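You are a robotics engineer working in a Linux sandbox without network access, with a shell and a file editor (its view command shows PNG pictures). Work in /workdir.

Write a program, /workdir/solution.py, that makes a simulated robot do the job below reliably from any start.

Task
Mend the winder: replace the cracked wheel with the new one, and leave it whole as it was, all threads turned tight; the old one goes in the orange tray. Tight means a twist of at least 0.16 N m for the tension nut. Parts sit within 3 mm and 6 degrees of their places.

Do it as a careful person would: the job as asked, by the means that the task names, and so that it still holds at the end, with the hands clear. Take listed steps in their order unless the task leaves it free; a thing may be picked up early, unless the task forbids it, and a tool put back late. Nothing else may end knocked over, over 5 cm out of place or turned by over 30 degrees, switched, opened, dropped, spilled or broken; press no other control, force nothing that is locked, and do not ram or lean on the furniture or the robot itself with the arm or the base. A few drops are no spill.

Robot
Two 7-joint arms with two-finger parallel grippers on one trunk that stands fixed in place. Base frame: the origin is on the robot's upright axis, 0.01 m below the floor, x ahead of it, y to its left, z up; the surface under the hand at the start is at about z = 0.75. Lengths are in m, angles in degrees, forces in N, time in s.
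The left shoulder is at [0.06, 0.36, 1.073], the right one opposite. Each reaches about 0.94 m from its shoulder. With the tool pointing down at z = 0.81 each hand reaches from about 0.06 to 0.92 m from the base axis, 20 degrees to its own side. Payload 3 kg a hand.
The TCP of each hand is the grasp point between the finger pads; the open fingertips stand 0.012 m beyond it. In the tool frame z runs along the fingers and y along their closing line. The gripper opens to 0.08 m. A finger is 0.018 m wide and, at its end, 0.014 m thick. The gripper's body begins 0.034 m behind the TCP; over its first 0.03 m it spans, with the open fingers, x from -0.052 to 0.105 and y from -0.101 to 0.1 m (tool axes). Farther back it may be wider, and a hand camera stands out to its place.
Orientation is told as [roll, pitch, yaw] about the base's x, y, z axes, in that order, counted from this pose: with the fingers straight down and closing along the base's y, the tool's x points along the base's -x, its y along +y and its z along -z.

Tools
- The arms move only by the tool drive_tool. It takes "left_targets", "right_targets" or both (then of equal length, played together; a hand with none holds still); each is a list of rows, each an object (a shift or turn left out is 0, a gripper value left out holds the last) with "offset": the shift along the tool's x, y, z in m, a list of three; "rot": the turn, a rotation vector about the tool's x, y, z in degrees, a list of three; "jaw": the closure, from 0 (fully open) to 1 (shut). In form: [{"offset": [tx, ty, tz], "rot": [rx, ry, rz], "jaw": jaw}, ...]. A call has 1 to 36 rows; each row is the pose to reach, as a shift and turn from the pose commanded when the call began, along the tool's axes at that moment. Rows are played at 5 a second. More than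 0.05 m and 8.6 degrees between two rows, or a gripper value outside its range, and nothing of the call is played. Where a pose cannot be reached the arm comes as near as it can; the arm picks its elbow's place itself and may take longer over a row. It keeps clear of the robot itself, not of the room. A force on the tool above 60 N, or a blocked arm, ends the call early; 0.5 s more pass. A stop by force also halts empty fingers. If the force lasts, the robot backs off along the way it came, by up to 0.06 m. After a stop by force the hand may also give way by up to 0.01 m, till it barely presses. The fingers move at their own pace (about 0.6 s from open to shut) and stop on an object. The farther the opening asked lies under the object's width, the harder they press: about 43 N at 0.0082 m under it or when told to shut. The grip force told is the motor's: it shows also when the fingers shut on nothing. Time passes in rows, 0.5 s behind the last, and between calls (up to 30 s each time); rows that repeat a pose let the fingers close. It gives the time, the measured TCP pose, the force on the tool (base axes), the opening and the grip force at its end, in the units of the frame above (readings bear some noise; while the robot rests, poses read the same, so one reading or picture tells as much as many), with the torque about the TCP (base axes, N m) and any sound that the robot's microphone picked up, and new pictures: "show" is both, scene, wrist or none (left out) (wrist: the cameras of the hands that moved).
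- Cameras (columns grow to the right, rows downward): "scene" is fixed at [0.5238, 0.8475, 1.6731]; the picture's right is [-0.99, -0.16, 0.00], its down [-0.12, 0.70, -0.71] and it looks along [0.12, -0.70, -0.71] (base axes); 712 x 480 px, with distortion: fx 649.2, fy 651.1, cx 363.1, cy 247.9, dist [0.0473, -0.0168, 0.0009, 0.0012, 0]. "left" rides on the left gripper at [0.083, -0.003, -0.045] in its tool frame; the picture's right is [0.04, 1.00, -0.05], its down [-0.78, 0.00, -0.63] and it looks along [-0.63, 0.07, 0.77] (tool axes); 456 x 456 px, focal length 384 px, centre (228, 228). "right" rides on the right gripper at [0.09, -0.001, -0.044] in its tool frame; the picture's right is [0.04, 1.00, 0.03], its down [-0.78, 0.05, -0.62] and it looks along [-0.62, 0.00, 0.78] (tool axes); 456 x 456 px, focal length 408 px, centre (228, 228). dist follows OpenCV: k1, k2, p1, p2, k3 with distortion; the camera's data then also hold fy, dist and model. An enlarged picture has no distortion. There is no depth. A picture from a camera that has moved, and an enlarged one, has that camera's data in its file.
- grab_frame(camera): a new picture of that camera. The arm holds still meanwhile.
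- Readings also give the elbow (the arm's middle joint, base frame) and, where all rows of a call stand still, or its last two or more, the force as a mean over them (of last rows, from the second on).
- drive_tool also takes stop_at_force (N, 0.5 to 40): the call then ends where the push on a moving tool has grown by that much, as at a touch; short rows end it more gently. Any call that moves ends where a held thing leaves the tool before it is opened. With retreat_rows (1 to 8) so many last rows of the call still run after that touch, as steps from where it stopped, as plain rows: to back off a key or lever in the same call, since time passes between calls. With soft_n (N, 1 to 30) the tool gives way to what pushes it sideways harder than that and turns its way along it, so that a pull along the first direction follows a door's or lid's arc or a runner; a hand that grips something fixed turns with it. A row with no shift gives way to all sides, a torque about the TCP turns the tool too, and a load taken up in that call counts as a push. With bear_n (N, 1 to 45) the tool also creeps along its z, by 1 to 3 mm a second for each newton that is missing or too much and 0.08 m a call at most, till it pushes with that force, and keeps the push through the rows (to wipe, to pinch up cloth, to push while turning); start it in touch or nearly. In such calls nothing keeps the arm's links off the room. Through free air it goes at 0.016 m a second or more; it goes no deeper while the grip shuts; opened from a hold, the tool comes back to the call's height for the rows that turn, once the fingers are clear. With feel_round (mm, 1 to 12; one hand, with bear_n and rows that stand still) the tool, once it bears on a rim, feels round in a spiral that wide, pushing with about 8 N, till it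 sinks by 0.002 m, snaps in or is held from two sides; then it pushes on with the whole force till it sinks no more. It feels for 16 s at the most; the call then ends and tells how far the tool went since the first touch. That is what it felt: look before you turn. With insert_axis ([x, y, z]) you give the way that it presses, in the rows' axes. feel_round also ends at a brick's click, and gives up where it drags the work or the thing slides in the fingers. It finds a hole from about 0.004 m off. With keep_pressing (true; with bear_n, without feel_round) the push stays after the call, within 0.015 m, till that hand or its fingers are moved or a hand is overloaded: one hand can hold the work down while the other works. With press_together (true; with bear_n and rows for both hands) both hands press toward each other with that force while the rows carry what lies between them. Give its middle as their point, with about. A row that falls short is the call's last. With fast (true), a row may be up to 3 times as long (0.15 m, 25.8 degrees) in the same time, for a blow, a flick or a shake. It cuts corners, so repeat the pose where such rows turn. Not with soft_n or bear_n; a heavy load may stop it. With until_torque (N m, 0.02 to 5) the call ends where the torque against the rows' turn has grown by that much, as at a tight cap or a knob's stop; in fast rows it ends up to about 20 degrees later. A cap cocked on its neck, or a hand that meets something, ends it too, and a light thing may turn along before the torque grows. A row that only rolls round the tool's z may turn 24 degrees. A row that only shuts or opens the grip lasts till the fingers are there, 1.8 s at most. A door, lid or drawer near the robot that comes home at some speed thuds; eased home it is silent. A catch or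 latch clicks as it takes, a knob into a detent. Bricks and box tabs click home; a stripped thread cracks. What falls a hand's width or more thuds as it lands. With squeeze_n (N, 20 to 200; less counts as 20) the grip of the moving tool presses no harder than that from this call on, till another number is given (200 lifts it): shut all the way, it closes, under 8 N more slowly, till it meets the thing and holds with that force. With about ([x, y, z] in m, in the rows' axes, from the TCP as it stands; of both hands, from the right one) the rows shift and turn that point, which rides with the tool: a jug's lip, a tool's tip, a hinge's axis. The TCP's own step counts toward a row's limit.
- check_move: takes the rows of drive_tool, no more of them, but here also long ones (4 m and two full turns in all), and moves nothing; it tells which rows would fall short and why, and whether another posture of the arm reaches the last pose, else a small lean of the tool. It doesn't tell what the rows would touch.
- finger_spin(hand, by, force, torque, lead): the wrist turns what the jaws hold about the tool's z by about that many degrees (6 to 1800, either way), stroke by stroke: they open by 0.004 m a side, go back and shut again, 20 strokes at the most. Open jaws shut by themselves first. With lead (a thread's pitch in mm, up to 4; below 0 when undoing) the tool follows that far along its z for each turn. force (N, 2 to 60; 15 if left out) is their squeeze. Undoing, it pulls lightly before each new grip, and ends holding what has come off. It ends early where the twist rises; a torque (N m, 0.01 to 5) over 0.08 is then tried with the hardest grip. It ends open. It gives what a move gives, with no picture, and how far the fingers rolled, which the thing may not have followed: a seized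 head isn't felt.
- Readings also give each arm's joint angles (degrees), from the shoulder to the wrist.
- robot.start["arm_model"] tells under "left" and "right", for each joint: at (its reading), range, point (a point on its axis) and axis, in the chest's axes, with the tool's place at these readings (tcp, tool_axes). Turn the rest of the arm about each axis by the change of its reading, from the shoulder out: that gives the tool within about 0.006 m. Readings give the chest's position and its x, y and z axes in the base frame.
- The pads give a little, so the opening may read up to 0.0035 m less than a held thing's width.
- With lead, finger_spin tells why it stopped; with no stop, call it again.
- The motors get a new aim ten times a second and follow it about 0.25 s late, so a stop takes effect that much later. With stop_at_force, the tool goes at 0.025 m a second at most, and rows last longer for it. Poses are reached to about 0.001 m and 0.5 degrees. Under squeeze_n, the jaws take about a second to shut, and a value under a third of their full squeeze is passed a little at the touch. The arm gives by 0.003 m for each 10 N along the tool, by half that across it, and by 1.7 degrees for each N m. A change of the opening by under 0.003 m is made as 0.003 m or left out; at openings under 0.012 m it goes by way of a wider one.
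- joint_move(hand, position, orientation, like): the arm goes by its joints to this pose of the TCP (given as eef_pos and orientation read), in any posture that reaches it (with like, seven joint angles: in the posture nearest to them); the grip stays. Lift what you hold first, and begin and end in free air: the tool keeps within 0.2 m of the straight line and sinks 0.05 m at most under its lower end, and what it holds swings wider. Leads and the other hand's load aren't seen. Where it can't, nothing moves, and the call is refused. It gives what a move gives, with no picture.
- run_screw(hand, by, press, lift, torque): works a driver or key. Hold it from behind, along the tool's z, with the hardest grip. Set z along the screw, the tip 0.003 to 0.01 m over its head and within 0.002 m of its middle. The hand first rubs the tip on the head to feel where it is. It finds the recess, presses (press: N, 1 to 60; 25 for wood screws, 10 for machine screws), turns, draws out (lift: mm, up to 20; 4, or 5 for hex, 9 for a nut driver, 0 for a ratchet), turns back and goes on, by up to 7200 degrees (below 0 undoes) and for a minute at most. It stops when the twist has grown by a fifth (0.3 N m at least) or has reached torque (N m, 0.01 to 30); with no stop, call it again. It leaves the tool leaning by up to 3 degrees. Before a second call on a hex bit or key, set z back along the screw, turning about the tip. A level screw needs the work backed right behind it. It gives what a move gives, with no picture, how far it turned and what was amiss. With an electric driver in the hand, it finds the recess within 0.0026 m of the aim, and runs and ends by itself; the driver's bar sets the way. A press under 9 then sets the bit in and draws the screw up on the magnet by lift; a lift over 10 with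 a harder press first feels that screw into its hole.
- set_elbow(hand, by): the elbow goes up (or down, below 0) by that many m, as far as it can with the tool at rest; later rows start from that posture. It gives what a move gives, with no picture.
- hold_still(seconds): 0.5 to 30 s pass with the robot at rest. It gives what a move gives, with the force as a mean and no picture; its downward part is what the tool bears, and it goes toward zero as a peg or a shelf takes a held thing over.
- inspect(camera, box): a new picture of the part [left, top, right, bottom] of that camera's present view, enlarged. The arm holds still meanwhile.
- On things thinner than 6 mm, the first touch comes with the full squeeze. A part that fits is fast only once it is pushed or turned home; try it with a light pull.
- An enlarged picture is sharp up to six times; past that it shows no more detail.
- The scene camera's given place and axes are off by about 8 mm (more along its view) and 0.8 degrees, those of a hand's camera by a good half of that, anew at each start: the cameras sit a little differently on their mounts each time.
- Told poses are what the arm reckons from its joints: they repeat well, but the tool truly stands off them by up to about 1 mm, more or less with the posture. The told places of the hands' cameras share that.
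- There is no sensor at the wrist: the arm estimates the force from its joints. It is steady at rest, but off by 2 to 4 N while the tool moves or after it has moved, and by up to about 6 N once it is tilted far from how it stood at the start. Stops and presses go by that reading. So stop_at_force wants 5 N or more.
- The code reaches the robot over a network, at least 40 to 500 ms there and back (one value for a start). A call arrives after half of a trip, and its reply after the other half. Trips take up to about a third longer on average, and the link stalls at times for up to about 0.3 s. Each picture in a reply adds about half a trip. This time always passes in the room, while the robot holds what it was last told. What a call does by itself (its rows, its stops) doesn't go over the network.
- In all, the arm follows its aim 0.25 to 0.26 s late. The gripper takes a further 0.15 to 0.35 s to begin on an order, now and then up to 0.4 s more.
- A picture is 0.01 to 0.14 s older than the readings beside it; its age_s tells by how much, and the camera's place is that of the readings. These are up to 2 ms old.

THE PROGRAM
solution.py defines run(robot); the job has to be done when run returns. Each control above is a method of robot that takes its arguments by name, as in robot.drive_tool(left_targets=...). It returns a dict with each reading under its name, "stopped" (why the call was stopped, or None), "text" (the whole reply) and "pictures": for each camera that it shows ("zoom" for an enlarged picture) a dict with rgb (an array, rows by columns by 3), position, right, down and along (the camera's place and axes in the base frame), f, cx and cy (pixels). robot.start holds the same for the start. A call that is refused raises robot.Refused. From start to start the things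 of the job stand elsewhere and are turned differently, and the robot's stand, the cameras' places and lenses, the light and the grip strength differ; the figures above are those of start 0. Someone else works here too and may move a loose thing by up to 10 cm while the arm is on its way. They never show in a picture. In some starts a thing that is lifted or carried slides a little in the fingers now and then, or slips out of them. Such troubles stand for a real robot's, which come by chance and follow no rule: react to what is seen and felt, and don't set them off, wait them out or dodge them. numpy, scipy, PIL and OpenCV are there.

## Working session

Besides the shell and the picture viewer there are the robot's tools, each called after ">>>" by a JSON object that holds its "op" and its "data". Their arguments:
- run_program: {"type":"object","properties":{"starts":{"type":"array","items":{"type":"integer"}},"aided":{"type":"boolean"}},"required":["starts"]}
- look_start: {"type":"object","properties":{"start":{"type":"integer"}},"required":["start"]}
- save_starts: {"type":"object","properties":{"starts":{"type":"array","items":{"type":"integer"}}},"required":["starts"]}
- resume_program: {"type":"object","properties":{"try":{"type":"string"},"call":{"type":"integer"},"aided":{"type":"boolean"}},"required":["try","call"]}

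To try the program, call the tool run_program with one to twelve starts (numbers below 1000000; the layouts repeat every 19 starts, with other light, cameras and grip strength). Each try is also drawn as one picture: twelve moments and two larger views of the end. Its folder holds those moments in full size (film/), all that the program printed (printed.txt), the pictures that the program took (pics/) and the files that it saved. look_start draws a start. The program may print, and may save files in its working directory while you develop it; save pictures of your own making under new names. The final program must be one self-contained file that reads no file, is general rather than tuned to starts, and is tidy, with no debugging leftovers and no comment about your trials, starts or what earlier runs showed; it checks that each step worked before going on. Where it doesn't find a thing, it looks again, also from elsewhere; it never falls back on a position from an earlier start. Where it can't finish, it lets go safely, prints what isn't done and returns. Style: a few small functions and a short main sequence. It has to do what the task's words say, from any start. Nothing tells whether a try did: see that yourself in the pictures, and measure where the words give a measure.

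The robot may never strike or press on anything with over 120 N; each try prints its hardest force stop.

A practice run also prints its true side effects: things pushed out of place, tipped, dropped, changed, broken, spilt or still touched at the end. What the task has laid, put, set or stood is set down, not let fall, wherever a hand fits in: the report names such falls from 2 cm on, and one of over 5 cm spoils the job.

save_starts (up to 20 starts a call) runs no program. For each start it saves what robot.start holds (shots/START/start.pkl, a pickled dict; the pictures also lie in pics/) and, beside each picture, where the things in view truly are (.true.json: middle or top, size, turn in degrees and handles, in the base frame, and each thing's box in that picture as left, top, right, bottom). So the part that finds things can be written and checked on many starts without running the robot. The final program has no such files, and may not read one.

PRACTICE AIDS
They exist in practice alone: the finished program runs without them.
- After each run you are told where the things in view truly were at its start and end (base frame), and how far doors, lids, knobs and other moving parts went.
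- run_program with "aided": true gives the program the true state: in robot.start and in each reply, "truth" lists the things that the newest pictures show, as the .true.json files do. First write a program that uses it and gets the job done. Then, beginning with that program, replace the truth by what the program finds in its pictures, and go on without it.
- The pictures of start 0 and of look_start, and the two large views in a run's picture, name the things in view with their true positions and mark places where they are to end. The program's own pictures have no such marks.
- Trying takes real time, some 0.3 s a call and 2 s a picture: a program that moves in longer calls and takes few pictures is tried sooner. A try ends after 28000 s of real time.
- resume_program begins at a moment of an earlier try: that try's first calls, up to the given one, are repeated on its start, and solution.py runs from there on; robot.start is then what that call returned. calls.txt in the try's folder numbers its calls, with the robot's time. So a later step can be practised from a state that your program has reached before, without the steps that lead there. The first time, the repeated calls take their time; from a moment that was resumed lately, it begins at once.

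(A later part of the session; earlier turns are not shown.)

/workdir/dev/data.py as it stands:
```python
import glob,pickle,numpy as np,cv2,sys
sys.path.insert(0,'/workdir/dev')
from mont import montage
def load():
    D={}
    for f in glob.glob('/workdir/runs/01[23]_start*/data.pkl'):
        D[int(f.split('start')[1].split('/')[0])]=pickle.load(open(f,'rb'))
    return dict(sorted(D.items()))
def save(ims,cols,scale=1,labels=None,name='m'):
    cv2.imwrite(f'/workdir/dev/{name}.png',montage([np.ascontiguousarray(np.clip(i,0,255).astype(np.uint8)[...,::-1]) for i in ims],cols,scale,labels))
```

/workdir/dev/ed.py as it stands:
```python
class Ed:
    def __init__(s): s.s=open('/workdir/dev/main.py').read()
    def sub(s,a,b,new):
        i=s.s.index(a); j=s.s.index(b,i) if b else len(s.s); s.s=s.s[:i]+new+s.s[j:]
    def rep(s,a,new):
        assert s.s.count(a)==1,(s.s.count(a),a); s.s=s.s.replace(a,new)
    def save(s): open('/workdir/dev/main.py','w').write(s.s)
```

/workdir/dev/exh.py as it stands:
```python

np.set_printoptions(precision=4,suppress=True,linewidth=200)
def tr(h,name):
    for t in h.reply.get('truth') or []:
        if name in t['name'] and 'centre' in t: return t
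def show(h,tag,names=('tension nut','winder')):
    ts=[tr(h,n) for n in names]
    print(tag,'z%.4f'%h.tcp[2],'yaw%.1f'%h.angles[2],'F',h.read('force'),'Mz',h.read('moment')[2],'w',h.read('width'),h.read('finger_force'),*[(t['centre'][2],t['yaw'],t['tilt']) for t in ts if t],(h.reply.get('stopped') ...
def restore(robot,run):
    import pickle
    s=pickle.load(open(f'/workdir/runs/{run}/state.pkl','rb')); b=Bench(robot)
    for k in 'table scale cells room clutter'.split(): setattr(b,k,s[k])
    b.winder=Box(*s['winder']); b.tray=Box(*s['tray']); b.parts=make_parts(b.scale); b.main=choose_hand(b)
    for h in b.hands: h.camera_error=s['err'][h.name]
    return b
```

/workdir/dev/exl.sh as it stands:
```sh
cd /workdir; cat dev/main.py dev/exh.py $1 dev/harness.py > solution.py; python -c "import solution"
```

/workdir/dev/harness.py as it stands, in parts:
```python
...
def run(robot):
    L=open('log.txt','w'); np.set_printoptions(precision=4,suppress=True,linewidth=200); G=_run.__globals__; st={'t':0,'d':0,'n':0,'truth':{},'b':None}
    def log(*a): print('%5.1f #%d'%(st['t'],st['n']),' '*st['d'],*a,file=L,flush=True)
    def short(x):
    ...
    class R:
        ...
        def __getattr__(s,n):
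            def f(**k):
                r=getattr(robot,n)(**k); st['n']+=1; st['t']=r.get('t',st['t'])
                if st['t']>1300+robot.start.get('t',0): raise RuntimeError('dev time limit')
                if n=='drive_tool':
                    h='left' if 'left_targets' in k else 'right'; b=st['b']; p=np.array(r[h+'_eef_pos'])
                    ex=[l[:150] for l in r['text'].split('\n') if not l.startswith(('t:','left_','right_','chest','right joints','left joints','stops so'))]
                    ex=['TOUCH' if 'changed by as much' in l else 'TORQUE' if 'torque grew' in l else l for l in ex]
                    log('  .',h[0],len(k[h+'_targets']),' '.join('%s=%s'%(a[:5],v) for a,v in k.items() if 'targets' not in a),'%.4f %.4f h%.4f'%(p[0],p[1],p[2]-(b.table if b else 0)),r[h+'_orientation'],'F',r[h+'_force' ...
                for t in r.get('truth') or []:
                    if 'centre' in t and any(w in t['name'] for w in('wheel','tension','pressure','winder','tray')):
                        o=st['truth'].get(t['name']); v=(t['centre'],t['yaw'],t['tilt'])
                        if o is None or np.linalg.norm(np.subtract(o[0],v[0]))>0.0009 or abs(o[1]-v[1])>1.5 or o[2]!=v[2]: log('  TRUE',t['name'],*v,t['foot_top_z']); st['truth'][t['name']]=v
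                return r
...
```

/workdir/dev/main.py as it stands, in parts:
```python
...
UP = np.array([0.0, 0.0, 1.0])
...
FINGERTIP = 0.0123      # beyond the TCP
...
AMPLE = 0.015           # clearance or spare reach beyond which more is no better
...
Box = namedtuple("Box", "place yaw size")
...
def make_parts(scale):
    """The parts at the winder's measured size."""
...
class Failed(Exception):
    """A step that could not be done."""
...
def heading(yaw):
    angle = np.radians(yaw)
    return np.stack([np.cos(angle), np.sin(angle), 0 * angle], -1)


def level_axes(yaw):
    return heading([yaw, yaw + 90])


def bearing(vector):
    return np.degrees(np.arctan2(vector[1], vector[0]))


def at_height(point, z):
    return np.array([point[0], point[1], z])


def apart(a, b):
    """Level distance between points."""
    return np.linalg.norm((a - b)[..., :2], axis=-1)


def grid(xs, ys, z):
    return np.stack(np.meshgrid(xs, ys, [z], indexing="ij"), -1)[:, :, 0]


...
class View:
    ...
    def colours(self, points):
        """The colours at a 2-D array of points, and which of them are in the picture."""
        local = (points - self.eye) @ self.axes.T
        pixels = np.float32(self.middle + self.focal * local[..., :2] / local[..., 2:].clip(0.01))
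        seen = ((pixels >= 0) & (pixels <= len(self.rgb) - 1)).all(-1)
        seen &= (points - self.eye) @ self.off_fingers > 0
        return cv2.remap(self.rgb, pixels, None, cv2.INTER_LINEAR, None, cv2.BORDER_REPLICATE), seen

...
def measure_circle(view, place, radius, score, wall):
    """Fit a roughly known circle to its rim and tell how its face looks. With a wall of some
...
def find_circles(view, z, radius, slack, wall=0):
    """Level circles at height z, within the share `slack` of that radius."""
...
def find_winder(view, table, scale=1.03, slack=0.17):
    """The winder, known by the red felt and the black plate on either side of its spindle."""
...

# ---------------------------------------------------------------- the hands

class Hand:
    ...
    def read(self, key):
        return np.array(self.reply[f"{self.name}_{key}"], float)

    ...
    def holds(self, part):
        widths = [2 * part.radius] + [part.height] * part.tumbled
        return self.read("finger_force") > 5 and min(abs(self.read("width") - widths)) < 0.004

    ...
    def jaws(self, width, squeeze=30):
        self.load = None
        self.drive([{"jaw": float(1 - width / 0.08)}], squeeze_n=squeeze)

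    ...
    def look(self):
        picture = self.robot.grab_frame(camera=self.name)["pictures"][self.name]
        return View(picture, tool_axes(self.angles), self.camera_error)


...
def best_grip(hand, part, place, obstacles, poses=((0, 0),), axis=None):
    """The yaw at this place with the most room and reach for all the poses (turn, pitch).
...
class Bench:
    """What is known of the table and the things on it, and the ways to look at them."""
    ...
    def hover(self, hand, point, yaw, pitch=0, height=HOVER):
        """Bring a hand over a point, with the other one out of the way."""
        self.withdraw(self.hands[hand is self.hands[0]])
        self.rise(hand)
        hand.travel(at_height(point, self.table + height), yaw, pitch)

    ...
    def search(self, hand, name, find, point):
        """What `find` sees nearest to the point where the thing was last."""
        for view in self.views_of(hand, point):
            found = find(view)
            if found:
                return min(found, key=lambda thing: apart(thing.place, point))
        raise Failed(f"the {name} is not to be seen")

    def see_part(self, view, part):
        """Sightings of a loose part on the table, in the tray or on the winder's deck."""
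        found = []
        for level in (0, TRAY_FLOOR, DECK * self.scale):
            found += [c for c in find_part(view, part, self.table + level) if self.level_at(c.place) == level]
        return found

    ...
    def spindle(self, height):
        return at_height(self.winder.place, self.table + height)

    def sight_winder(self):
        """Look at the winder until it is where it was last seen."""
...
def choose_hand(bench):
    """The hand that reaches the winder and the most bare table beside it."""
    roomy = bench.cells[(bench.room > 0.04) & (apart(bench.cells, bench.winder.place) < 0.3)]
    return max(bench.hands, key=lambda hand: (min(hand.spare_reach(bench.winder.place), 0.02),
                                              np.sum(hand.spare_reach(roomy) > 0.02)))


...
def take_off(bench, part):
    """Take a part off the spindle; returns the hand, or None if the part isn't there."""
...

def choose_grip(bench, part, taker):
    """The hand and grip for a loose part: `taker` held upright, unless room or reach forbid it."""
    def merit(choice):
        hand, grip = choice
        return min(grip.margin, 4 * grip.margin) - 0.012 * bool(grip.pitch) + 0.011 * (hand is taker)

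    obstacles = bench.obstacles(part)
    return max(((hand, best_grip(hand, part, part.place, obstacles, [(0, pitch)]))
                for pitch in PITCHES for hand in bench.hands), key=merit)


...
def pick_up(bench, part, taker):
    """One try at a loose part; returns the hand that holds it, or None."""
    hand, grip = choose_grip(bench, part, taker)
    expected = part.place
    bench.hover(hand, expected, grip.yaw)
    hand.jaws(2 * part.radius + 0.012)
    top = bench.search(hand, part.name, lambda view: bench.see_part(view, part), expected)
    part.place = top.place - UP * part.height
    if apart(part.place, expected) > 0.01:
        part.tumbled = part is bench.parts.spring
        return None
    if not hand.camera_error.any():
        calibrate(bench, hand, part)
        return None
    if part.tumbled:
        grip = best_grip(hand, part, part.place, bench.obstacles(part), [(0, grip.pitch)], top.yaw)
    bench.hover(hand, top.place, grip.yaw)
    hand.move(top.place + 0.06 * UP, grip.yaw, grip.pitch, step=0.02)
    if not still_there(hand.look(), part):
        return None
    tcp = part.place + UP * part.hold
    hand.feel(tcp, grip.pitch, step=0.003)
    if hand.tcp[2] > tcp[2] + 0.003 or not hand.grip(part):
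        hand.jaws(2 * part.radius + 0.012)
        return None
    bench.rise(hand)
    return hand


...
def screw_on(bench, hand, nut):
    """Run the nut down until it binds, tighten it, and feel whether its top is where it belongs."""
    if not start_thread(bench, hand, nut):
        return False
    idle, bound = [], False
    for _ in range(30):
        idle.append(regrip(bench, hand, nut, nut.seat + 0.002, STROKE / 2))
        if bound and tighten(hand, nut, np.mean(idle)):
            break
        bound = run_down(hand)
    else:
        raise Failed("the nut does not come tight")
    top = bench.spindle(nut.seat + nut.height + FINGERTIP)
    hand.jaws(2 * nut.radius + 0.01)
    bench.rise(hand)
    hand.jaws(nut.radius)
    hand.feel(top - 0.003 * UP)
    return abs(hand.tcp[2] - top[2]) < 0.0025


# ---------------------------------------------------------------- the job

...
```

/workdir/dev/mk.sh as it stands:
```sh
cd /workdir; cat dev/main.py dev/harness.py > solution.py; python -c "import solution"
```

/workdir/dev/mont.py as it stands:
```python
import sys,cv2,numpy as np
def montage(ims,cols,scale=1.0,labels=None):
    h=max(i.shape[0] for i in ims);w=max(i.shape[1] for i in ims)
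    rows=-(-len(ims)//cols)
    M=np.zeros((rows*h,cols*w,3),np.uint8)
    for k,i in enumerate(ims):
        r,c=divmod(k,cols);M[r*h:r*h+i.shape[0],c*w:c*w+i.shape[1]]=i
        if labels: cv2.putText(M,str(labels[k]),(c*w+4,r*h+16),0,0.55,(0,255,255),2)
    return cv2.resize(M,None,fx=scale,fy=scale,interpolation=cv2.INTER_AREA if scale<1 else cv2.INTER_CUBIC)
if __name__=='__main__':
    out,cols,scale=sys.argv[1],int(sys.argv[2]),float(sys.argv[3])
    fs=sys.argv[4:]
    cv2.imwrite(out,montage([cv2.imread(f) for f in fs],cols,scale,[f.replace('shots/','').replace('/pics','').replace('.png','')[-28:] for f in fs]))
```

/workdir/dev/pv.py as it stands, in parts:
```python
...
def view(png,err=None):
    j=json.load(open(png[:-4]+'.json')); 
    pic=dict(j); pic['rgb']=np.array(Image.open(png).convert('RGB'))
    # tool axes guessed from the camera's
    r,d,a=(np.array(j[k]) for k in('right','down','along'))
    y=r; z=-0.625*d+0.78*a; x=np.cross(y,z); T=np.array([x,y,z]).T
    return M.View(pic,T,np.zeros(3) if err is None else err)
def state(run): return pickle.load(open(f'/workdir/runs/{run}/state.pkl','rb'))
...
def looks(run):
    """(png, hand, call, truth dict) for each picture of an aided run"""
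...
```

```bash
cd /workdir; cat > dev/t10.py <<'E'
import sys; sys.path.insert(0,'/workdir/dev')
from pv import *
from data import save
np.set_printoptions(precision=1,suppress=True)
ims=[];lab=[]
for d in sum((sorted(glob.glob(f'/workdir/runs/{a}_start*')) for a in ('019','022','023')),[]):
    run=d.split('/')[-1]; s=state(run); txt=open(d+'/log.txt').read()
    c=int(re.search(r'> take_off.*?#(\d+) +< search',txt,re.S)[1])
    p,h,c,T=[l for l in looks(run) if l[2]==c][0]
    v=view(p,s['err'][h]); nut=M.make_parts(s['scale']).nut
    w=M.find_winder(v,s['table'],s['scale'],.05)[0]
    cs=[c for c in M.find_circles(v,s['table']+nut.seat+nut.height,nut.radius,0.06,nut.height) if M.apart(c.place,w.place)<.02]
    print(run,'true dz %.1f'%(1e3*(T['tension nut'][0][2]-s['table']-nut.seat-nut.height/2)),[(M.level_axes(w.yaw)@(c.place-w.place)*1e3,round(c.radius/nut.radius,2).item(),round(c.score,2).item(),c.colour) for c in cs])
    st=np.linspace(-.035,.035,160); ims.append(v.colours(M.at_height(w.place,s['table']+nut.seat)+M.grid(st,st,0))[0]**.6*9); lab.append(run[9:])
save(ims,8,1,lab)
E
python dev/t10.py | sed 's/array//g'
```

```text
019_start0 true dz 0.4 [(([ 0.3, -0.4]), 0.92, 0.86, 'dark')]
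019_start1 true dz -0.5 [(([ 0.4, -0.2]), 0.94, 0.86, 'dark')]
019_start2 true dz 1.0 [(([-0.5,  0.5]), 0.96, 0.81, 'dark')]
019_start3 true dz 0.8 [(([-0.6,  0.8]), 0.97, 0.73, 'dark')]
019_start6 true dz 0.5 [(([0.3, 0.4]), 0.93, 0.89, 'dark')]
019_start7 true dz -0.1 [(([ 0.2, -0.2]), 0.94, 0.89, 'dark')]
019_start8 true dz -0.4 [(([0.2, 0.5]), 0.97, 0.84, 'dark')]
019_start9 true dz 1.1 [(([-0.4, -0.4]), 0.97, 0.87, 'dark')]
022_start10 true dz 0.4 [(([0.5, 0.9]), 0.93, 0.85, 'dark')]
022_start11 true dz 1.0 [(([0.1, 0.4]), 0.92, 0.91, 'dark')]
022_start12 true dz 1.0 []
022_start13 true dz -0.4 []
022_start14 true dz -0.2 [(([ 0.1, -0.2]), 0.97, 0.83, 'dark')]
022_start15 true dz 0.0 [(([ 0.6, -0.5]), 0.93, 0.87, 'dark')]
022_start16 true dz 0.6 [(([ 0.2, -0. ]), 0.93, 0.88, 'dark')]
022_start18 true dz 0.6 [(([-0. , -0.6]), 0.92, 0.91, 'dark')]
022_start19 true dz 0.5 [(([ 1.1, -0.1]), 0.93, 0.9, 'dark')]
022_start21 true dz 0.6 [(([0.3, 0.5]), 0.97, 0.72, 'dark')]
022_start27 true dz 0.7 [(([-1. ,  0.1]), 0.99, 0.85, 'dark')]
022_start39 true dz 0.8 [(([-0.5,  0.3]), 0.96, 0.83, 'dark')]
023_start11 true dz 0.9 [(([-0. ,  0.4]), 0.94, 0.91, 'dark')]
023_start13 true dz -0.3 []
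023_start16 true dz 0.1 [(([ 0.3, -0. ]), 0.94, 0.89, 'dark')]
023_start19 true dz 0.3 [(([ 1.1, -0.1]), 0.93, 0.9, 'dark')]
023_start40 true dz 0.2 [(([-0.5,  0.1]), 0.97, 0.76, 'dark')]
023_start41 true dz 1.2 [(([1.2, 0.2]), 0.88, 0.85, 'dark')]
023_start42 true dz 0.5 [(([-0.3, -0.1]), 0.95, 0.89, 'dark')]
023_start43 true dz 0.3 [(([-0.2,  0.3]), 0.97, 0.87, 'dark')]
023_start44 true dz 0.8 [(([0. , 0.3]), 0.97, 0.86, 'dark')]
023_start45 true dz 0.9 [(([0.2, 0.3]), 0.92, 0.88, 'dark')]
023_start46 true dz 0.9 [(([-0.6,  0.2]), 0.96, 0.87, 'dark')]
023_start47 true dz 0.3 [(([-0.5,  0.4]), 0.96, 0.84, 'dark')]
```

View /workdir/dev/m.png

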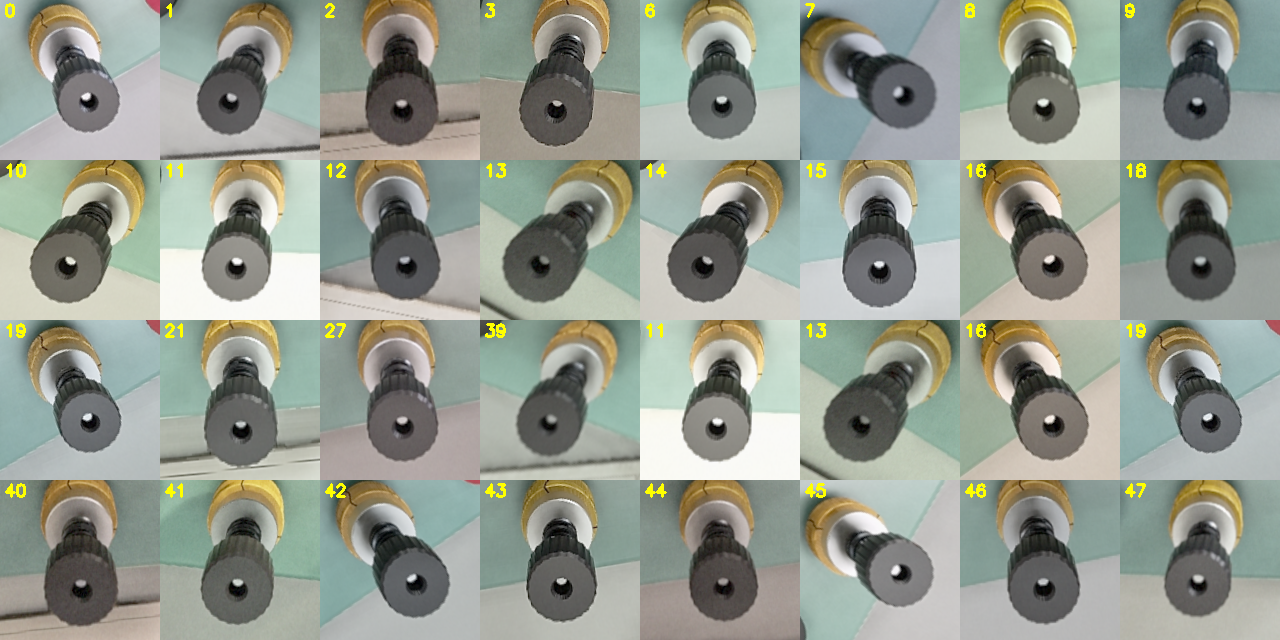

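```bash
cd /workdir; cat > dev/t10.py <<'E'
import sys; sys.path.insert(0,'/workdir/dev')
from pv import *
np.set_printoptions(precision=2,suppress=True,linewidth=220)
R=[]
for d in sum((sorted(glob.glob(f'/workdir/runs/{a}_start*')) for a in ('019','022','023')),[]):
    run=d.split('/')[-1]; s=state(run); txt=open(d+'/log.txt').read()
    c=int(re.search(r'> take_off.*?#(\d+) +< search',txt,re.S)[1])
    p,h,c,T=[l for l in looks(run) if l[2]==c][0]
    v=view(p,s['err'][h]); nut=M.make_parts(s['scale']).nut
    w=M.find_winder(v,s['table'],s['scale'],.05)[0]
    cs=[M.measure_circle(v,M.at_height(w.place,s['table']+nut.seat+nut.height-dz),nut.radius,1,nut.height) for dz in (0,.003,.005,.007)]
    R.append([(M.apart(c.place,w.place)*1e3,c.radius/nut.radius) for c in cs])
R=np.array(R)
for k in range(4): print(np.sort(R[:,k,0]).round(1)); print(R[:,k,1].min(),R[:,k,1].max())
E
python dev/t10.py
```

```text
[0.1 0.1 0.1 0.2 0.2 0.3 0.3 0.3 0.3 0.4 0.4 0.4 0.5 0.5 0.5 0.5 0.5 0.5 0.6 0.6 0.6 0.6 0.6 0.6 0.7 0.7 0.7 0.7 0.8 0.8 1.1 1.1]
0.90844995678589 1.0014614006049403
[0.7 0.8 1.  1.1 1.2 1.2 1.2 1.4 1.5 1.5 1.5 1.6 1.6 1.6 1.7 1.7 1.7 1.8 1.8 1.8 1.8 1.8 1.8 1.9 2.  2.  2.  2.  2.1 2.1 2.1 2.3]
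0.981355298125832 1.0818397578027952
[0.4 0.5 0.8 0.9 0.9 1.1 1.1 1.1 1.2 1.2 1.3 1.3 1.3 1.3 1.4 1.4 1.4 1.6 1.7 1.7 1.8 1.8 1.8 1.9 1.9 2.  2.  2.1 2.2 2.2 2.2 2.3]
0.9831228151166246 1.0682672265970277
[0.1 0.2 0.4 0.6 0.8 0.8 0.8 0.9 0.9 1.  1.1 1.2 1.3 1.4 1.4 1.5 1.5 1.5 1.6 1.6 1.6 1.6 1.7 1.7 1.7 1.9 1.9 2.  2.  2.  2.1 2.3]
0.9772062509740143 1.04257500905286
```

```bash
cd /workdir; python - <<'E'
s=open('dev/t10.py').read()
i=s.index('    cs=[')
s=s[:i]+'''    r=[]
    for dz in (-.001,0,.003,.005):
        top=M.at_height(w.place,s['table']+nut.seat+nut.height-dz)
        rays=M.heading(M.bearing(top-v.eye)+np.arange(-30,31,5)); radii=nut.radius+np.array([-0.004,0.0015])[:,None,None]
        inner,outer=np.median(v.colours(top+radii*rays)[0],1); r.append(abs(outer-inner).max()/inner.max())
    R.append(r)
print(np.sort(R,0).T)
'''
open('dev/t10.py','w').write(s)
E
python dev/t10.py
```

```text
[[1.18 1.36 1.4  1.59 1.62 1.62 1.64 1.65 1.65 1.7  1.72 1.72 1.76 1.79 1.87 1.88 1.95 1.97 2.04 2.08 2.09 2.09 2.3  2.35 2.37 2.37 2.38 2.43 2.78 2.79 3.01 3.87]
 [1.15 1.38 1.41 1.59 1.6  1.61 1.62 1.65 1.7  1.71 1.71 1.71 1.77 1.78 1.85 1.9  1.93 2.02 2.03 2.07 2.11 2.11 2.3  2.3  2.34 2.43 2.55 2.61 2.72 2.76 3.   3.6 ]
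 [0.04 0.04 0.08 0.08 0.1  0.12 0.12 0.13 0.16 0.17 0.21 0.22 0.22 0.25 0.25 0.25 0.29 0.34 0.38 0.4  0.41 0.45 0.52 0.57 0.57 0.69 0.73 0.83 0.83 0.94 1.04 2.11]
 [0.   0.03 0.04 0.04 0.04 0.04 0.04 0.05 0.05 0.05 0.06 0.06 0.06 0.06 0.06 0.06 0.06 0.06 0.06 0.06 0.06 0.07 0.07 0.07 0.08 0.08 0.08 0.09 0.09 0.09 0.11 0.12]]
```

```bash
cd /workdir; cat > dev/t11.py <<'E'
import sys; sys.path.insert(0,'/workdir/dev')
from pv import *
import types
def bench(run):
    s=state(run); b=M.Bench(types.SimpleNamespace(start={}))
    for k in 'table scale cells room clutter'.split(): setattr(b,k,s[k])
    b.winder=M.Box(*s['winder']); b.tray=M.Box(*s['tray']); b.parts=M.make_parts(b.scale); b.main=M.choose_hand(b); return b
if __name__=='__main__':
  for d in sum((sorted(glob.glob(f'/workdir/runs/{a}_start*')) for a in ('019','022','023')),[]):
    run=d.split('/')[-1]; b=bench(run); out=[]; seen=set()
    for m in re.finditer(r'> pick_up +(\w+)\[(.*?)\]',open(d+'/log.txt').read()):
        p={'nut':b.parts.nut,'spring':b.parts.spring,'disc':b.parts.disc,'wheel':b.parts.new_wheel}[m[1]]; p.place=np.array(m[2].split(),float)
        key=tuple((p.place*50).round())
        if key not in seen:
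            seen.add(key); h,g=M.choose_grip(b,p,b.main)
            if g.margin<0.012 or g.pitch or '42' in run: out.append('%s%s:%s %.0f p%d'%(m[1],p.place[:2].round(2),h.name[0],g.margin*1e3,g.pitch))
        p.place=None
    if out: print(run,*out[:12])
E
python dev/t11.py; cat dev/t6.py
```

```text
019_start0 wheel[ 0.71 -0.18]:r 12 p0
019_start2 wheel[ 0.81 -0.03]:l 10 p35 wheel[ 0.81 -0.03]:l 14 p35
019_start7 wheel[0.71 0.07]:l 8 p0 wheel[0.72 0.06]:l 8 p0
019_start8 wheel[ 0.82 -0.18]:r 7 p0
022_start11 wheel[0.85 0.08]:l 6 p25
022_start18 wheel[ 0.46 -0.05]:r 7 p0 wheel[ 0.46 -0.05]:r 7 p0
022_start19 wheel[ 0.71 -0.18]:r -7 p0 wheel[ 0.71 -0.18]:r -8 p0 spring[ 0.61 -0.1 ]:r 6 p0 spring[ 0.66 -0.05]:r -23 p35 spring[0.65 0.  ]:r -5 p15 spring[ 0.65 -0.  ]:r -5 p15
022_start21 wheel[ 0.81 -0.03]:l 4 p35 wheel[ 0.81 -0.03]:l 6 p35
022_start27 wheel[ 0.82 -0.18]:r 5 p0
023_start11 wheel[0.85 0.08]:l 5 p25
023_start13 wheel[ 0.73 -0.1 ]:r 12 p0 spring[0.76 0.18]:l 1 p35 spring[0.84 0.24]:l 15 p15
023_start19 wheel[ 0.7  -0.18]:r 9 p0 wheel[ 0.71 -0.18]:r 9 p0
023_start40 wheel[ 0.81 -0.03]:l 4 p35
023_start42 wheel[ 0.65 -0.21]:r 15 p0 wheel[ 0.56 -0.21]:l 15 p0 disc[ 0.52 -0.06]:l 15 p0 disc[ 0.47 -0.03]:l 15 p0 spring[0.7  0.18]:l 15 p0 spring[0.72 0.25]:l 15 p0 spring[0.72 0.27]:l 15 p0 spring[0.86 0.21]:l -25 p-15 spring[0.9  0.16]:l -37 p35 spring[0.88 0.07]:l -25 p35 spring[0.89 0.02]:l -22 p35
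023_start46 wheel[ 0.83 -0.18]:r 15 p15
import sys,glob,time; sys.path.insert(0,'/workdir/dev')
from pv import *
import cv2
from data import save
class R: start={}
def bench(run):
    s=state(run); b=M.Bench(R())
    for k in 'table scale cells room clutter'.split(): setattr(b,k,s[k])
    b.winder=M.Box(*s['winder']); b.tray=M.Box(*s['tray']); b.parts=M.make_parts(b.scale); b.main=M.choose_hand(b)
    return b
if __name__=='__main__':
    ims=[];lab=[]
    for d in sorted(sum((glob.glob(f'/workdir/runs/{a}_start*') for a in sys.argv[1:]),[]),key=lambda d:int(d.split('start')[1])%19):
        run=d.split('/')[-1]; b=bench(run); h=b.main
        im=np.repeat(np.clip(b.room*2500+60*(b.room>0),0,200)[...,None],3,2)
        ij=lambda p:(int((p[0]-.3)/.008+.5),int((p[1]+.75)/.008+.5))
        for p in b.obstacles(None):
            i,j=ij(p)
            if i<im.shape[0]: im[i,j]=(80+(p[2]-b.table)*1500,0,0)
        im=cv2.resize(im.astype(np.float32),None,fx=4,fy=4,interpolation=0); px=lambda p:(int((p[1]+.75)*500),int((p[0]-.3)*500))
        for k in (0,2):
            b.parts[k].place,g=b.free_spot(b.parts[k],h,[(0,0)],h); cv2.circle(im,px(b.parts[k].place),7,(0,0,255),-1)
        t=time.time()
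        try:
            p,g=b.free_spot(b.parts[1],h,M.RIGHTING,h); cv2.arrowedLine(im,px(p),px(p+.07*M.heading(g.yaw)),(0,255,0),2)
            print(run,h.name,p.round(3),'m%.3f yaw%.0f rel%.0f'%(g.margin,g.yaw,g.yaw-M.bearing(p-h.shoulder)),'%.1fs'%(time.time()-t))
        except M.Failed as e: print(run,e)
        ims.append(im[::-1,::-1][:,110:-110]); lab.append(run)
    save(ims,4,0.75,lab)
```

```bash
cd /workdir; cat > /tmp/e.py <<'E'
import sys,re; sys.path.insert(0,'/workdir/dev')
from ed import Ed
e=Ed()
e.rep('''        widths = [2 * part.radius] + [part.height] * part.tumbled
''','''        widths = [2 * part.radius, part.height] if part.tumbled else [2 * part.radius]
''')
e.rep('''# ---------------------------------------------------------------- the hands
''','''def nut_is_down(view, nut, top):
    """Whether the dark nut ends at the far edge of this top; sitting higher, it would hide more."""
    rays = heading(bearing(top - view.eye) + np.arange(-30, 31, 5))
    radii = nut.radius + np.array([-0.004, 0.0015])[:, None, None]
    within, beyond = np.median(view.colours(top + radii * rays)[0].max(-1), 1)
    return beyond > 1.4 * within


# ---------------------------------------------------------------- the hands
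''')
e.rep('"""Run the nut down until it binds, tighten it, and feel whether its top is where it belongs."""','"""Run the nut down until it binds, tighten it, and see whether it sits where it belongs."""')
e.sub('    top = bench.spindle(nut.seat + nut.height + FINGERTIP)','# ---------------------------------------------------------------- the job','''    hand.jaws(2 * nut.radius + 0.016)
    bench.sight_winder()
    return nut_is_down(hand.look(), nut, bench.spindle(nut.seat + nut.height))


''')
e.rep('def choose_grip(bench, part, taker):','def choose_grip(bench, part, place, taker):')
e.rep('return max(((hand, best_grip(hand, part, part.place, obstacles','return max(((hand, best_grip(hand, part, place, obstacles')
e.sub('    hand, grip = choose_grip(bench, part, taker)','    if not hand.camera_error.any()','''    def within_reach(view):
        return [top for top in bench.see_part(view, part)
                if choose_grip(bench, part, top.place - UP * part.height, taker)[1].margin > -AMPLE]

    expected = part.place
    hand, grip = choose_grip(bench, part, expected, taker)
    bench.hover(hand, expected, grip.yaw)
    hand.jaws(2 * part.radius + 0.012)
    top = bench.search(hand, part.name, within_reach, expected)
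    part.place = top.place - UP * part.height
    if apart(part.place, expected) > 0.01:
        return None
''')
e.rep('''                return min(found, key=lambda thing: apart(thing.place, point))
        raise Failed(f"the {name} is not to be seen")''','''                return min(found, key=lambda thing: apart(thing.place, point))
        raise Failed(f"the {name} is not to be seen within reach")''')
e.save()
s=open('/workdir/dev/harness.py').read()
s=s.replace("                r=getattr(robot,n)(**k); st['n']+=1;","""                if INJECT and n=='drive_tool' and len(k)==1 and st['b']:
                    key=list(k)[0]; h=st['b'].hands[key[0]=='r']; rows=k[key]
                    if h.load and len(rows)>4 and 'offset' in rows[0] and st.get(h.load.name,0)<INJECT and rng.random()<0.17:
                        j=rng.integers(1,len(rows)-1); rows=[dict(x) for x in rows]+[dict(rows[-1]) for _ in range(4)]
                        rows[max(j-1,0)]['jaw']=float(1-(h.read('width')+.008)/.08); k={key:rows[:j+3]}; st[h.load.name]=st.get(h.load.name,0)+1; log('INJECT',h.load.name)
                r=getattr(robot,n)(**k); st['n']+=1;""")
s=s.replace("    def log(*a)","    rng=np.random.default_rng(int(abs(sum(robot.start['left_eef_pos']))*1e4)+SEED)\n    def log(*a)").replace("1300+robot","(2400 if INJECT else 1500)+robot")
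open('/workdir/dev/harness.py','w').write(s)
E
python /tmp/e.py; echo 'cd /workdir; (cat dev/main.py; echo "INJECT=${1:-0}; SEED=${2:-0}"; cat dev/harness.py) > solution.py; python -c "import solution"' > dev/mk.sh; echo 'cd /workdir; (cat dev/main.py dev/exh.py $1; echo "INJECT=SEED=0"; cat dev/harness.py) > solution.py; python -c "import solution"' > dev/exl.sh; sh dev/mk.sh 0
```

```text
(no output)
```

```bash
cd /workdir; sh dev/mk.sh 1 0; cat > dev/inj.py <<'E'
"""what became of dropped parts"""
import sys,glob,re,numpy as np
for d in sorted(sum((glob.glob(f'/workdir/runs/{a}_start*') for a in sys.argv[1:]),[])):
    L=open(d+'/log.txt').read().split('\n'); tb=float(re.search(r'table (\S+)',[l for l in L if 'END' in l][0])[1])
    for i,l in enumerate(L):
        m=re.search(r'> bring +(\w+)\S* .*?(\w+)$',l)
        if m: name=m[1] if m[1]!='wheel' else 'cracked wheel' if 'tray' in m[2] else 'new wheel'
        if 'Slipped' in l and 'Slipped' not in L[i-1]:
            mv=[x for x in L[:i] if ' Mz ' in x][-1]; p=np.array(re.search(r'(\S+) (\S+) h(\S+)',mv).groups(),float)
            j=next((k for k in range(i,len(L)) if re.search(r'[<!] (search|take_off)',L[k])),len(L)-1)
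            tr=[re.search(r'(\[.*?\]) (\S+) (\S+)',x) for x in L[:j] if 'TRUE' in x and name in x][-1]; q=np.array(eval(tr[1]))
            e=next((x for x in L[i:] if re.search('[<!] bring',x)),'0 ?')
            print(d.split('start')[-1],l.split()[0],name,l.split()[3],'from h%.2f went %.2f to %s h%.3f tilt %s'%(p[2],np.linalg.norm(q[:2]-p[:2]),q[:2],q[2]-tb,tr[3]),'->','ok' if '< bring' in e else 'FAIL',round(float(e.split()[0])-float(l.split()[0])),'s')
E
```

```text
(no output)
```

>>> {"op": "run_program", "data": {"starts": [13,48,49,50,52,53,54,55,56,57], "aided": true}}

```text
start 13: the program ran to its end; ended at 574 s after 339 calls; force stops 0; side effects: winder wheel old was dropped, not set down; picture: runs/025_start13/film.png
truly, at the start (base frame, m): bobbin winder middle [0.734, 0.078, 0.802], turned -122.0 degrees; new wheel middle [0.728, -0.102, 0.755], turned 180.0 degrees; pressure disc middle [0.734, 0.078, 0.821], turned -122.0 degrees; tension spring middle [0.734, 0.078, 0.835], turned -122.0 degrees; tension nut middle [0.734, 0.078, 0.854], turned -122.0 degrees; cracked wheel middle [0.734, 0.078, 0.81], turned -122.0 degrees; orange tray top [0.574, 0.15, 0.752], turned -167.0 degrees; orange tray middle [0.574, 0.15, 0.761], turned -167.0 degrees; binding nut middle [0.698, 0.471, 0.77], turned -94.0 degrees; cone holder middle [0.592, -0.351, 0.765], turned -59.0 degrees; card rest middle [0.761, 0.511, 0.756], turned -94.0 degrees; binding strip middle [0.809, 0.464, 0.768], turned -94.0 degrees
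truly, at the end (base frame, m): bobbin winder middle [0.734, 0.077, 0.802], turned -122.0 degrees; new wheel middle [0.728, -0.102, 0.755], turned 180.0 degrees; pressure disc middle [0.781, 0.25, 0.753], turned -169.0 degrees; tension spring middle [0.643, -0.079, 0.758], turned -143.0 degrees; tension nut middle [0.685, 0.226, 0.756], turned 21.0 degrees; cracked wheel middle [0.642, 0.126, 0.769], turned -118.0 degrees; orange tray top [0.571, 0.15, 0.752], turned -167.0 degrees; cone pad middle [0.525, -0.553, 0.752], turned -105.0 degrees; cone pad middle [0.548, -0.466, 0.752], turned -105.0 degrees; cone holder middle [0.592, -0.351, 0.765], turned -59.0 degrees; cone pad middle [0.635, -0.489, 0.752], turned -105.0 degrees
Stopped: the cracked wheel is not to be seen within reach. Not done: put the cracked wheel in the tray, fit the new wheel, refit the disc, refit the spring, screw the nut tight.

start 48: the program ran to its end; ended at 1097 s after 490 calls; force stops 0; side effects: none; picture: runs/025_start48/film.png
truly, at the start (base frame, m): bobbin winder middle [0.772, -0.076, 0.793], turned -110.0 degrees; new wheel middle [0.774, -0.246, 0.746], turned 125.0 degrees; pressure disc middle [0.772, -0.076, 0.812], turned -110.0 degrees; tension spring middle [0.772, -0.076, 0.826], turned -110.0 degrees; tension nut middle [0.772, -0.076, 0.844], turned -110.0 degrees; cracked wheel middle [0.772, -0.076, 0.801], turned -110.0 degrees; orange tray top [0.744, 0.141, 0.743], turned -71.0 degrees; binding nut middle [0.674, 0.33, 0.762], turned -120.0 degrees; orange tray middle [0.744, 0.141, 0.751], turned -71.0 degrees; binding strip middle [0.779, 0.27, 0.759], turned -120.0 degrees; card rest middle [0.753, 0.337, 0.747], turned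 -120.0 degrees; cream cotton swatch middle [0.719, 0.409, 0.756], turned -120.0 degrees; purple lining swatch middle [0.856, 0.331, 0.756], turned -120.0 degrees
truly, at the end (base frame, m): bobbin winder middle [0.772, -0.076, 0.793], turned -110.0 degrees; new wheel middle [0.773, -0.076, 0.801], turned 18.0 degrees; pressure disc middle [0.773, -0.076, 0.812], turned 146.0 degrees; tension spring middle [0.772, -0.075, 0.826], turned -58.0 degrees; tension nut middle [0.772, -0.076, 0.844], turned 108.0 degrees; cracked wheel middle [0.749, 0.14, 0.75], turned -41.0 degrees; orange tray top [0.745, 0.141, 0.743], turned -71.0 degrees

start 49: the program ran to its end; ended at 892 s after 455 calls; force stops 0; side effects: none; picture: runs/025_start49/film.png
truly, at the start (base frame, m): bobbin winder middle [0.723, -0.009, 0.781], turned -93.0 degrees; new wheel middle [0.845, 0.081, 0.737], turned 155.0 degrees; pressure disc middle [0.723, -0.009, 0.799], turned -93.0 degrees; tension nut middle [0.723, -0.009, 0.829], turned -93.0 degrees; cracked wheel middle [0.723, -0.009, 0.788], turned -93.0 degrees; orange tray top [0.766, 0.177, 0.734], turned -81.0 degrees; binding nut middle [0.718, 0.357, 0.753], turned -123.0 degrees; orange tray middle [0.766, 0.177, 0.742], turned -81.0 degrees; binding strip middle [0.815, 0.293, 0.75], turned -123.0 degrees; card rest middle [0.796, 0.361, 0.738], turned -123.0 degrees; cream cotton swatch middle [0.769, 0.433, 0.748], turned -123.0 degrees
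truly, at the end (base frame, m): bobbin winder middle [0.724, -0.008, 0.781], turned -93.0 degrees; new wheel middle [0.723, -0.008, 0.788], turned -178.0 degrees; pressure disc middle [0.724, -0.008, 0.799], turned 29.0 degrees; tension nut middle [0.724, -0.008, 0.829], turned 10.0 degrees; cracked wheel middle [0.769, 0.175, 0.741], turned 50.0 degrees; orange tray top [0.766, 0.177, 0.734], turned -81.0 degrees

start 50: the program ran to its end; ended at 772 s after 388 calls; force stops 0; side effects: none; picture: runs/025_start50/film.png
truly, at the start (base frame, m): bobbin winder middle [0.677, -0.276, 0.795], turned -74.0 degrees; new wheel middle [0.621, -0.498, 0.751], turned -136.0 degrees; pressure disc middle [0.677, -0.276, 0.813], turned -74.0 degrees; tension spring middle [0.677, -0.276, 0.826], turned -74.0 degrees; tension nut middle [0.677, -0.276, 0.843], turned -74.0 degrees; cracked wheel middle [0.677, -0.276, 0.802], turned -74.0 degrees; orange tray top [0.666, -0.041, 0.748], turned -87.0 degrees; binding nut middle [0.697, 0.127, 0.767], turned -100.0 degrees; orange tray middle [0.666, -0.041, 0.756], turned -87.0 degrees; cream cotton swatch middle [0.713, 0.217, 0.762], turned -100.0 degrees; card rest middle [0.773, 0.16, 0.752], turned -100.0 degrees; binding strip middle [0.823, 0.105, 0.765], turned -100.0 degrees; cone holder middle [0.629, -0.69, 0.762], turned -82.0 degrees
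truly, at the end (base frame, m): bobbin winder middle [0.68, -0.271, 0.795], turned -76.0 degrees; new wheel middle [0.68, -0.27, 0.802], turned -82.0 degrees; pressure disc middle [0.68, -0.27, 0.813], turned -74.0 degrees; tension spring middle [0.68, -0.271, 0.826], turned -165.0 degrees; tension nut middle [0.68, -0.271, 0.843], turned -76.0 degrees; cracked wheel middle [0.669, -0.039, 0.754], turned -43.0 degrees; orange tray top [0.666, -0.041, 0.748], turned -87.0 degrees

start 52: the program ran to its end; ended at 743 s after 355 calls; force stops 0; side effects: none; picture: runs/025_start52/film.png
truly, at the start (base frame, m): bobbin winder middle [0.703, 0.151, 0.799], turned -114.0 degrees; new wheel middle [0.597, 0.002, 0.753], turned -11.0 degrees; pressure disc middle [0.703, 0.151, 0.818], turned -114.0 degrees; tension spring middle [0.703, 0.151, 0.832], turned -114.0 degrees; tension nut middle [0.703, 0.151, 0.85], turned -114.0 degrees; cracked wheel middle [0.703, 0.151, 0.807], turned -114.0 degrees; orange tray top [0.581, 0.377, 0.75], turned -70.0 degrees; orange tray middle [0.581, 0.377, 0.759], turned -70.0 degrees; binding strip middle [0.643, 0.507, 0.766], turned -121.0 degrees; card rest middle [0.617, 0.572, 0.754], turned -121.0 degrees; purple lining swatch middle [0.716, 0.56, 0.763], turned -121.0 degrees; cream cotton swatch middle [0.584, 0.641, 0.763], turned -121.0 degrees; cone holder middle [0.781, -0.324, 0.763], turned -59.0 degrees; cone holder middle [0.876, -0.289, 0.763], turned -128.0 degrees; cone pad middle [0.79, -0.397, 0.751], turned -80.0 degrees
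truly, at the end (base frame, m): bobbin winder middle [0.703, 0.152, 0.799], turned -114.0 degrees; new wheel middle [0.703, 0.151, 0.807], turned -80.0 degrees; pressure disc middle [0.703, 0.152, 0.818], turned -112.0 degrees; tension spring middle [0.703, 0.152, 0.832], turned -113.0 degrees; tension nut middle [0.703, 0.152, 0.85], turned 34.0 degrees; cracked wheel middle [0.586, 0.376, 0.757], turned -84.0 degrees; orange tray top [0.581, 0.377, 0.75], turned -70.0 degrees; binding nut middle [0.54, 0.57, 0.769], turned -121.0 degrees; orange tray middle [0.581, 0.377, 0.759], turned -70.0 degrees; cream cotton swatch middle [0.584, 0.641, 0.763], turned -121.0 degrees; binding strip middle [0.643, 0.507, 0.766], turned -121.0 degrees; card rest middle [0.617, 0.572, 0.754], turned -121.0 degrees

start 53: the program ran to its end; ended at 1167 s after 541 calls; force stops 0; side effects: none; picture: runs/025_start53/film.png
truly, at the start (base frame, m): bobbin winder middle [0.702, 0.011, 0.801], turned -81.0 degrees; new wheel middle [0.724, -0.228, 0.755], turned 31.0 degrees; pressure disc middle [0.702, 0.011, 0.82], turned -81.0 degrees; tension nut middle [0.702, 0.011, 0.852], turned -81.0 degrees; cracked wheel middle [0.702, 0.011, 0.809], turned -81.0 degrees; orange tray top [0.692, 0.235, 0.752], turned -97.0 degrees; orange tray middle [0.692, 0.235, 0.76], turned -97.0 degrees; binding nut middle [0.646, 0.364, 0.77], turned -56.0 degrees; card rest middle [0.671, 0.439, 0.755], turned -56.0 degrees; binding strip middle [0.741, 0.43, 0.767], turned -56.0 degrees; cone holder middle [0.796, -0.464, 0.765], turned -95.0 degrees; leaflet middle [0.919, 0.101, 0.871], turned -79.0 degrees; purple lining swatch middle [0.716, 0.528, 0.764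], turned -56.0 degrees; cone holder middle [0.921, -0.425, 0.765], turned -131.0 degrees
truly, at the end (base frame, m): bobbin winder middle [0.703, 0.01, 0.801], turned -81.0 degrees; new wheel middle [0.703, 0.011, 0.809], turned -7.0 degrees; pressure disc middle [0.703, 0.01, 0.82], turned -80.0 degrees; tension spring middle [0.701, 0.013, 0.834], turned -168.0 degrees; tension nut middle [0.703, 0.01, 0.852], turned -159.0 degrees; cracked wheel middle [0.694, 0.234, 0.759], turned -90.0 degrees; orange tray top [0.692, 0.235, 0.752], turned -97.0 degrees; cream cotton swatch middle [0.592, 0.444, 0.764], turned -56.0 degrees

start 54: the program ran to its end; ended at 839 s after 434 calls; force stops 0; side effects: none; picture: runs/025_start54/film.png
truly, at the start (base frame, m): bobbin winder middle [0.555, -0.003, 0.786], turned -54.0 degrees; new wheel middle [0.73, -0.199, 0.741], turned 94.0 degrees; pressure disc middle [0.555, -0.003, 0.805], turned -54.0 degrees; tension nut middle [0.555, -0.003, 0.836], turned -54.0 degrees; cracked wheel middle [0.555, -0.003, 0.794], turned -54.0 degrees; orange tray top [0.561, 0.184, 0.738], turned -81.0 degrees; binding strip middle [0.624, 0.436, 0.754], turned -82.0 degrees; binding nut middle [0.504, 0.418, 0.757], turned -82.0 degrees; orange tray middle [0.561, 0.184, 0.746], turned -81.0 degrees; cone holder middle [0.818, -0.462, 0.752], turned -71.0 degrees; card rest middle [0.563, 0.47, 0.742], turned -82.0 degrees; purple lining swatch middle [0.647, 0.525, 0.752], turned -82.0 degrees; cream cotton swatch middle [0.492, 0.502, 0.752], turned -82.0 degrees; cone pad middle [0.782, -0.572, 0.738], turned -80.0 degrees
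truly, at the end (base frame, m): bobbin winder middle [0.556, -0.002, 0.786], turned -54.0 degrees; new wheel middle [0.556, -0.002, 0.794], turned 103.0 degrees; pressure disc middle [0.556, -0.002, 0.805], turned -148.0 degrees; tension nut middle [0.556, -0.002, 0.836], turned -76.0 degrees; cracked wheel middle [0.563, 0.187, 0.744], turned -109.0 degrees; orange tray top [0.562, 0.185, 0.738], turned -81.0 degrees; cream cotton swatch middle [0.492, 0.502, 0.752], turned -82.0 degrees; binding nut middle [0.504, 0.418, 0.757], turned -82.0 degrees; card rest middle [0.563, 0.47, 0.742], turned -82.0 degrees; binding strip middle [0.624, 0.436, 0.754], turned -82.0 degrees

start 55: the program ran to its end; ended at 778 s after 385 calls; force stops 0; side effects: none; picture: runs/025_start55/film.png
truly, at the start (base frame, m): bobbin winder middle [0.767, -0.038, 0.794], turned -83.0 degrees; new wheel middle [0.78, -0.175, 0.751], turned -114.0 degrees; pressure disc middle [0.767, -0.038, 0.812], turned -83.0 degrees; tension spring middle [0.767, -0.038, 0.825], turned -83.0 degrees; tension nut middle [0.767, -0.038, 0.842], turned -83.0 degrees; cracked wheel middle [0.767, -0.038, 0.801], turned -83.0 degrees; orange tray top [0.751, 0.156, 0.748], turned -84.0 degrees; binding nut middle [0.736, 0.332, 0.766], turned -83.0 degrees; cream cotton swatch middle [0.726, 0.419, 0.761], turned -83.0 degrees; orange tray middle [0.751, 0.156, 0.758], turned -84.0 degrees; card rest middle [0.794, 0.383, 0.752], turned -83.0 degrees; binding strip middle [0.853, 0.346, 0.763], turned -83.0 degrees; purple lining swatch middle [0.877, 0.438, 0.761], turned -83.0 degrees
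truly, at the end (base frame, m): bobbin winder middle [0.767, -0.038, 0.794], turned -83.0 degrees; new wheel middle [0.767, -0.038, 0.801], turned 158.0 degrees; pressure disc middle [0.767, -0.038, 0.812], turned -83.0 degrees; tension spring middle [0.766, -0.038, 0.825], turned 28.0 degrees; tension nut middle [0.767, -0.038, 0.842], turned -150.0 degrees; cracked wheel middle [0.755, 0.153, 0.755], turned -23.0 degrees; orange tray top [0.751, 0.156, 0.749], turned -84.0 degrees

start 56: the program ran to its end; ended at 784 s after 329 calls; force stops 0; side effects: none; picture: runs/025_start56/film.png
truly, at the start (base frame, m): bobbin winder middle [0.554, -0.115, 0.8], turned -81.0 degrees; new wheel middle [0.458, -0.052, 0.755], turned 40.0 degrees; pressure disc middle [0.554, -0.115, 0.818], turned -81.0 degrees; tension spring middle [0.554, -0.115, 0.831], turned -81.0 degrees; tension nut middle [0.554, -0.115, 0.848], turned -81.0 degrees; cracked wheel middle [0.554, -0.115, 0.807], turned -81.0 degrees; orange tray top [0.586, 0.111, 0.753], turned -98.0 degrees; cone holder middle [0.564, -0.402, 0.765], turned -132.0 degrees; orange tray middle [0.586, 0.111, 0.762], turned -98.0 degrees; cone pad middle [0.567, -0.507, 0.753], turned -95.0 degrees; cone holder middle [0.735, -0.433, 0.765], turned -96.0 degrees; cone pad middle [0.657, -0.515, 0.753], turned -95.0 degrees; cone holder middle [0.729, -0.557, 0.765], turned -58.0 degrees; leaflet middle [0.88, 0.024, 0.882], turned -96.0 degrees
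truly, at the end (base frame, m): bobbin winder middle [0.554, -0.115, 0.8], turned -81.0 degrees; new wheel middle [0.554, -0.116, 0.807], turned 6.0 degrees; pressure disc middle [0.554, -0.115, 0.818], turned -78.0 degrees; tension spring middle [0.554, -0.115, 0.831], turned -82.0 degrees; tension nut middle [0.554, -0.115, 0.848], turned -27.0 degrees; binding nut middle [0.593, 0.492, 0.773], turned -103.0 degrees; cone holder middle [0.564, -0.402, 0.765], turned -132.0 degrees; cone pad middle [0.567, -0.507, 0.753], turned -95.0 degrees; cone pad middle [0.559, -0.596, 0.753], turned -95.0 degrees; cream cotton swatch middle [0.613, 0.574, 0.768], turned -103.0 degrees

start 57: the program ran to its end; ended at 860 s after 399 calls; force stops 0; side effects: none; picture: runs/025_start57/film.png
truly, at the start (base frame, m): bobbin winder middle [0.659, -0.044, 0.796], turned -59.0 degrees; new wheel middle [0.712, -0.176, 0.756], turned -62.0 degrees; pressure disc middle [0.659, -0.044, 0.813], turned -59.0 degrees; tension nut middle [0.659, -0.044, 0.841], turned -59.0 degrees; cracked wheel middle [0.659, -0.044, 0.803], turned -59.0 degrees; orange tray top [0.67, 0.192, 0.754], turned -114.0 degrees; orange tray middle [0.67, 0.192, 0.762], turned -114.0 degrees; binding nut middle [0.699, 0.396, 0.774], turned -104.0 degrees; binding strip middle [0.81, 0.369, 0.771], turned -104.0 degrees; card rest middle [0.77, 0.427, 0.758], turned -104.0 degrees; cream cotton swatch middle [0.722, 0.488, 0.768], turned -104.0 degrees; purple lining swatch middle [0.865, 0.453, 0.768], turned -104.0 degrees
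truly, at the end (base frame, m): bobbin winder middle [0.66, -0.043, 0.796], turned -58.0 degrees; new wheel middle [0.66, -0.043, 0.803], turned 41.0 degrees; pressure disc middle [0.66, -0.042, 0.813], turned -94.0 degrees; tension nut middle [0.66, -0.043, 0.841], turned -130.0 degrees; cracked wheel middle [0.674, 0.19, 0.76], turned -97.0 degrees; orange tray top [0.671, 0.192, 0.754], turned -114.0 degrees; cone holder middle [0.64, -0.536, 0.766], turned -71.0 degrees
```

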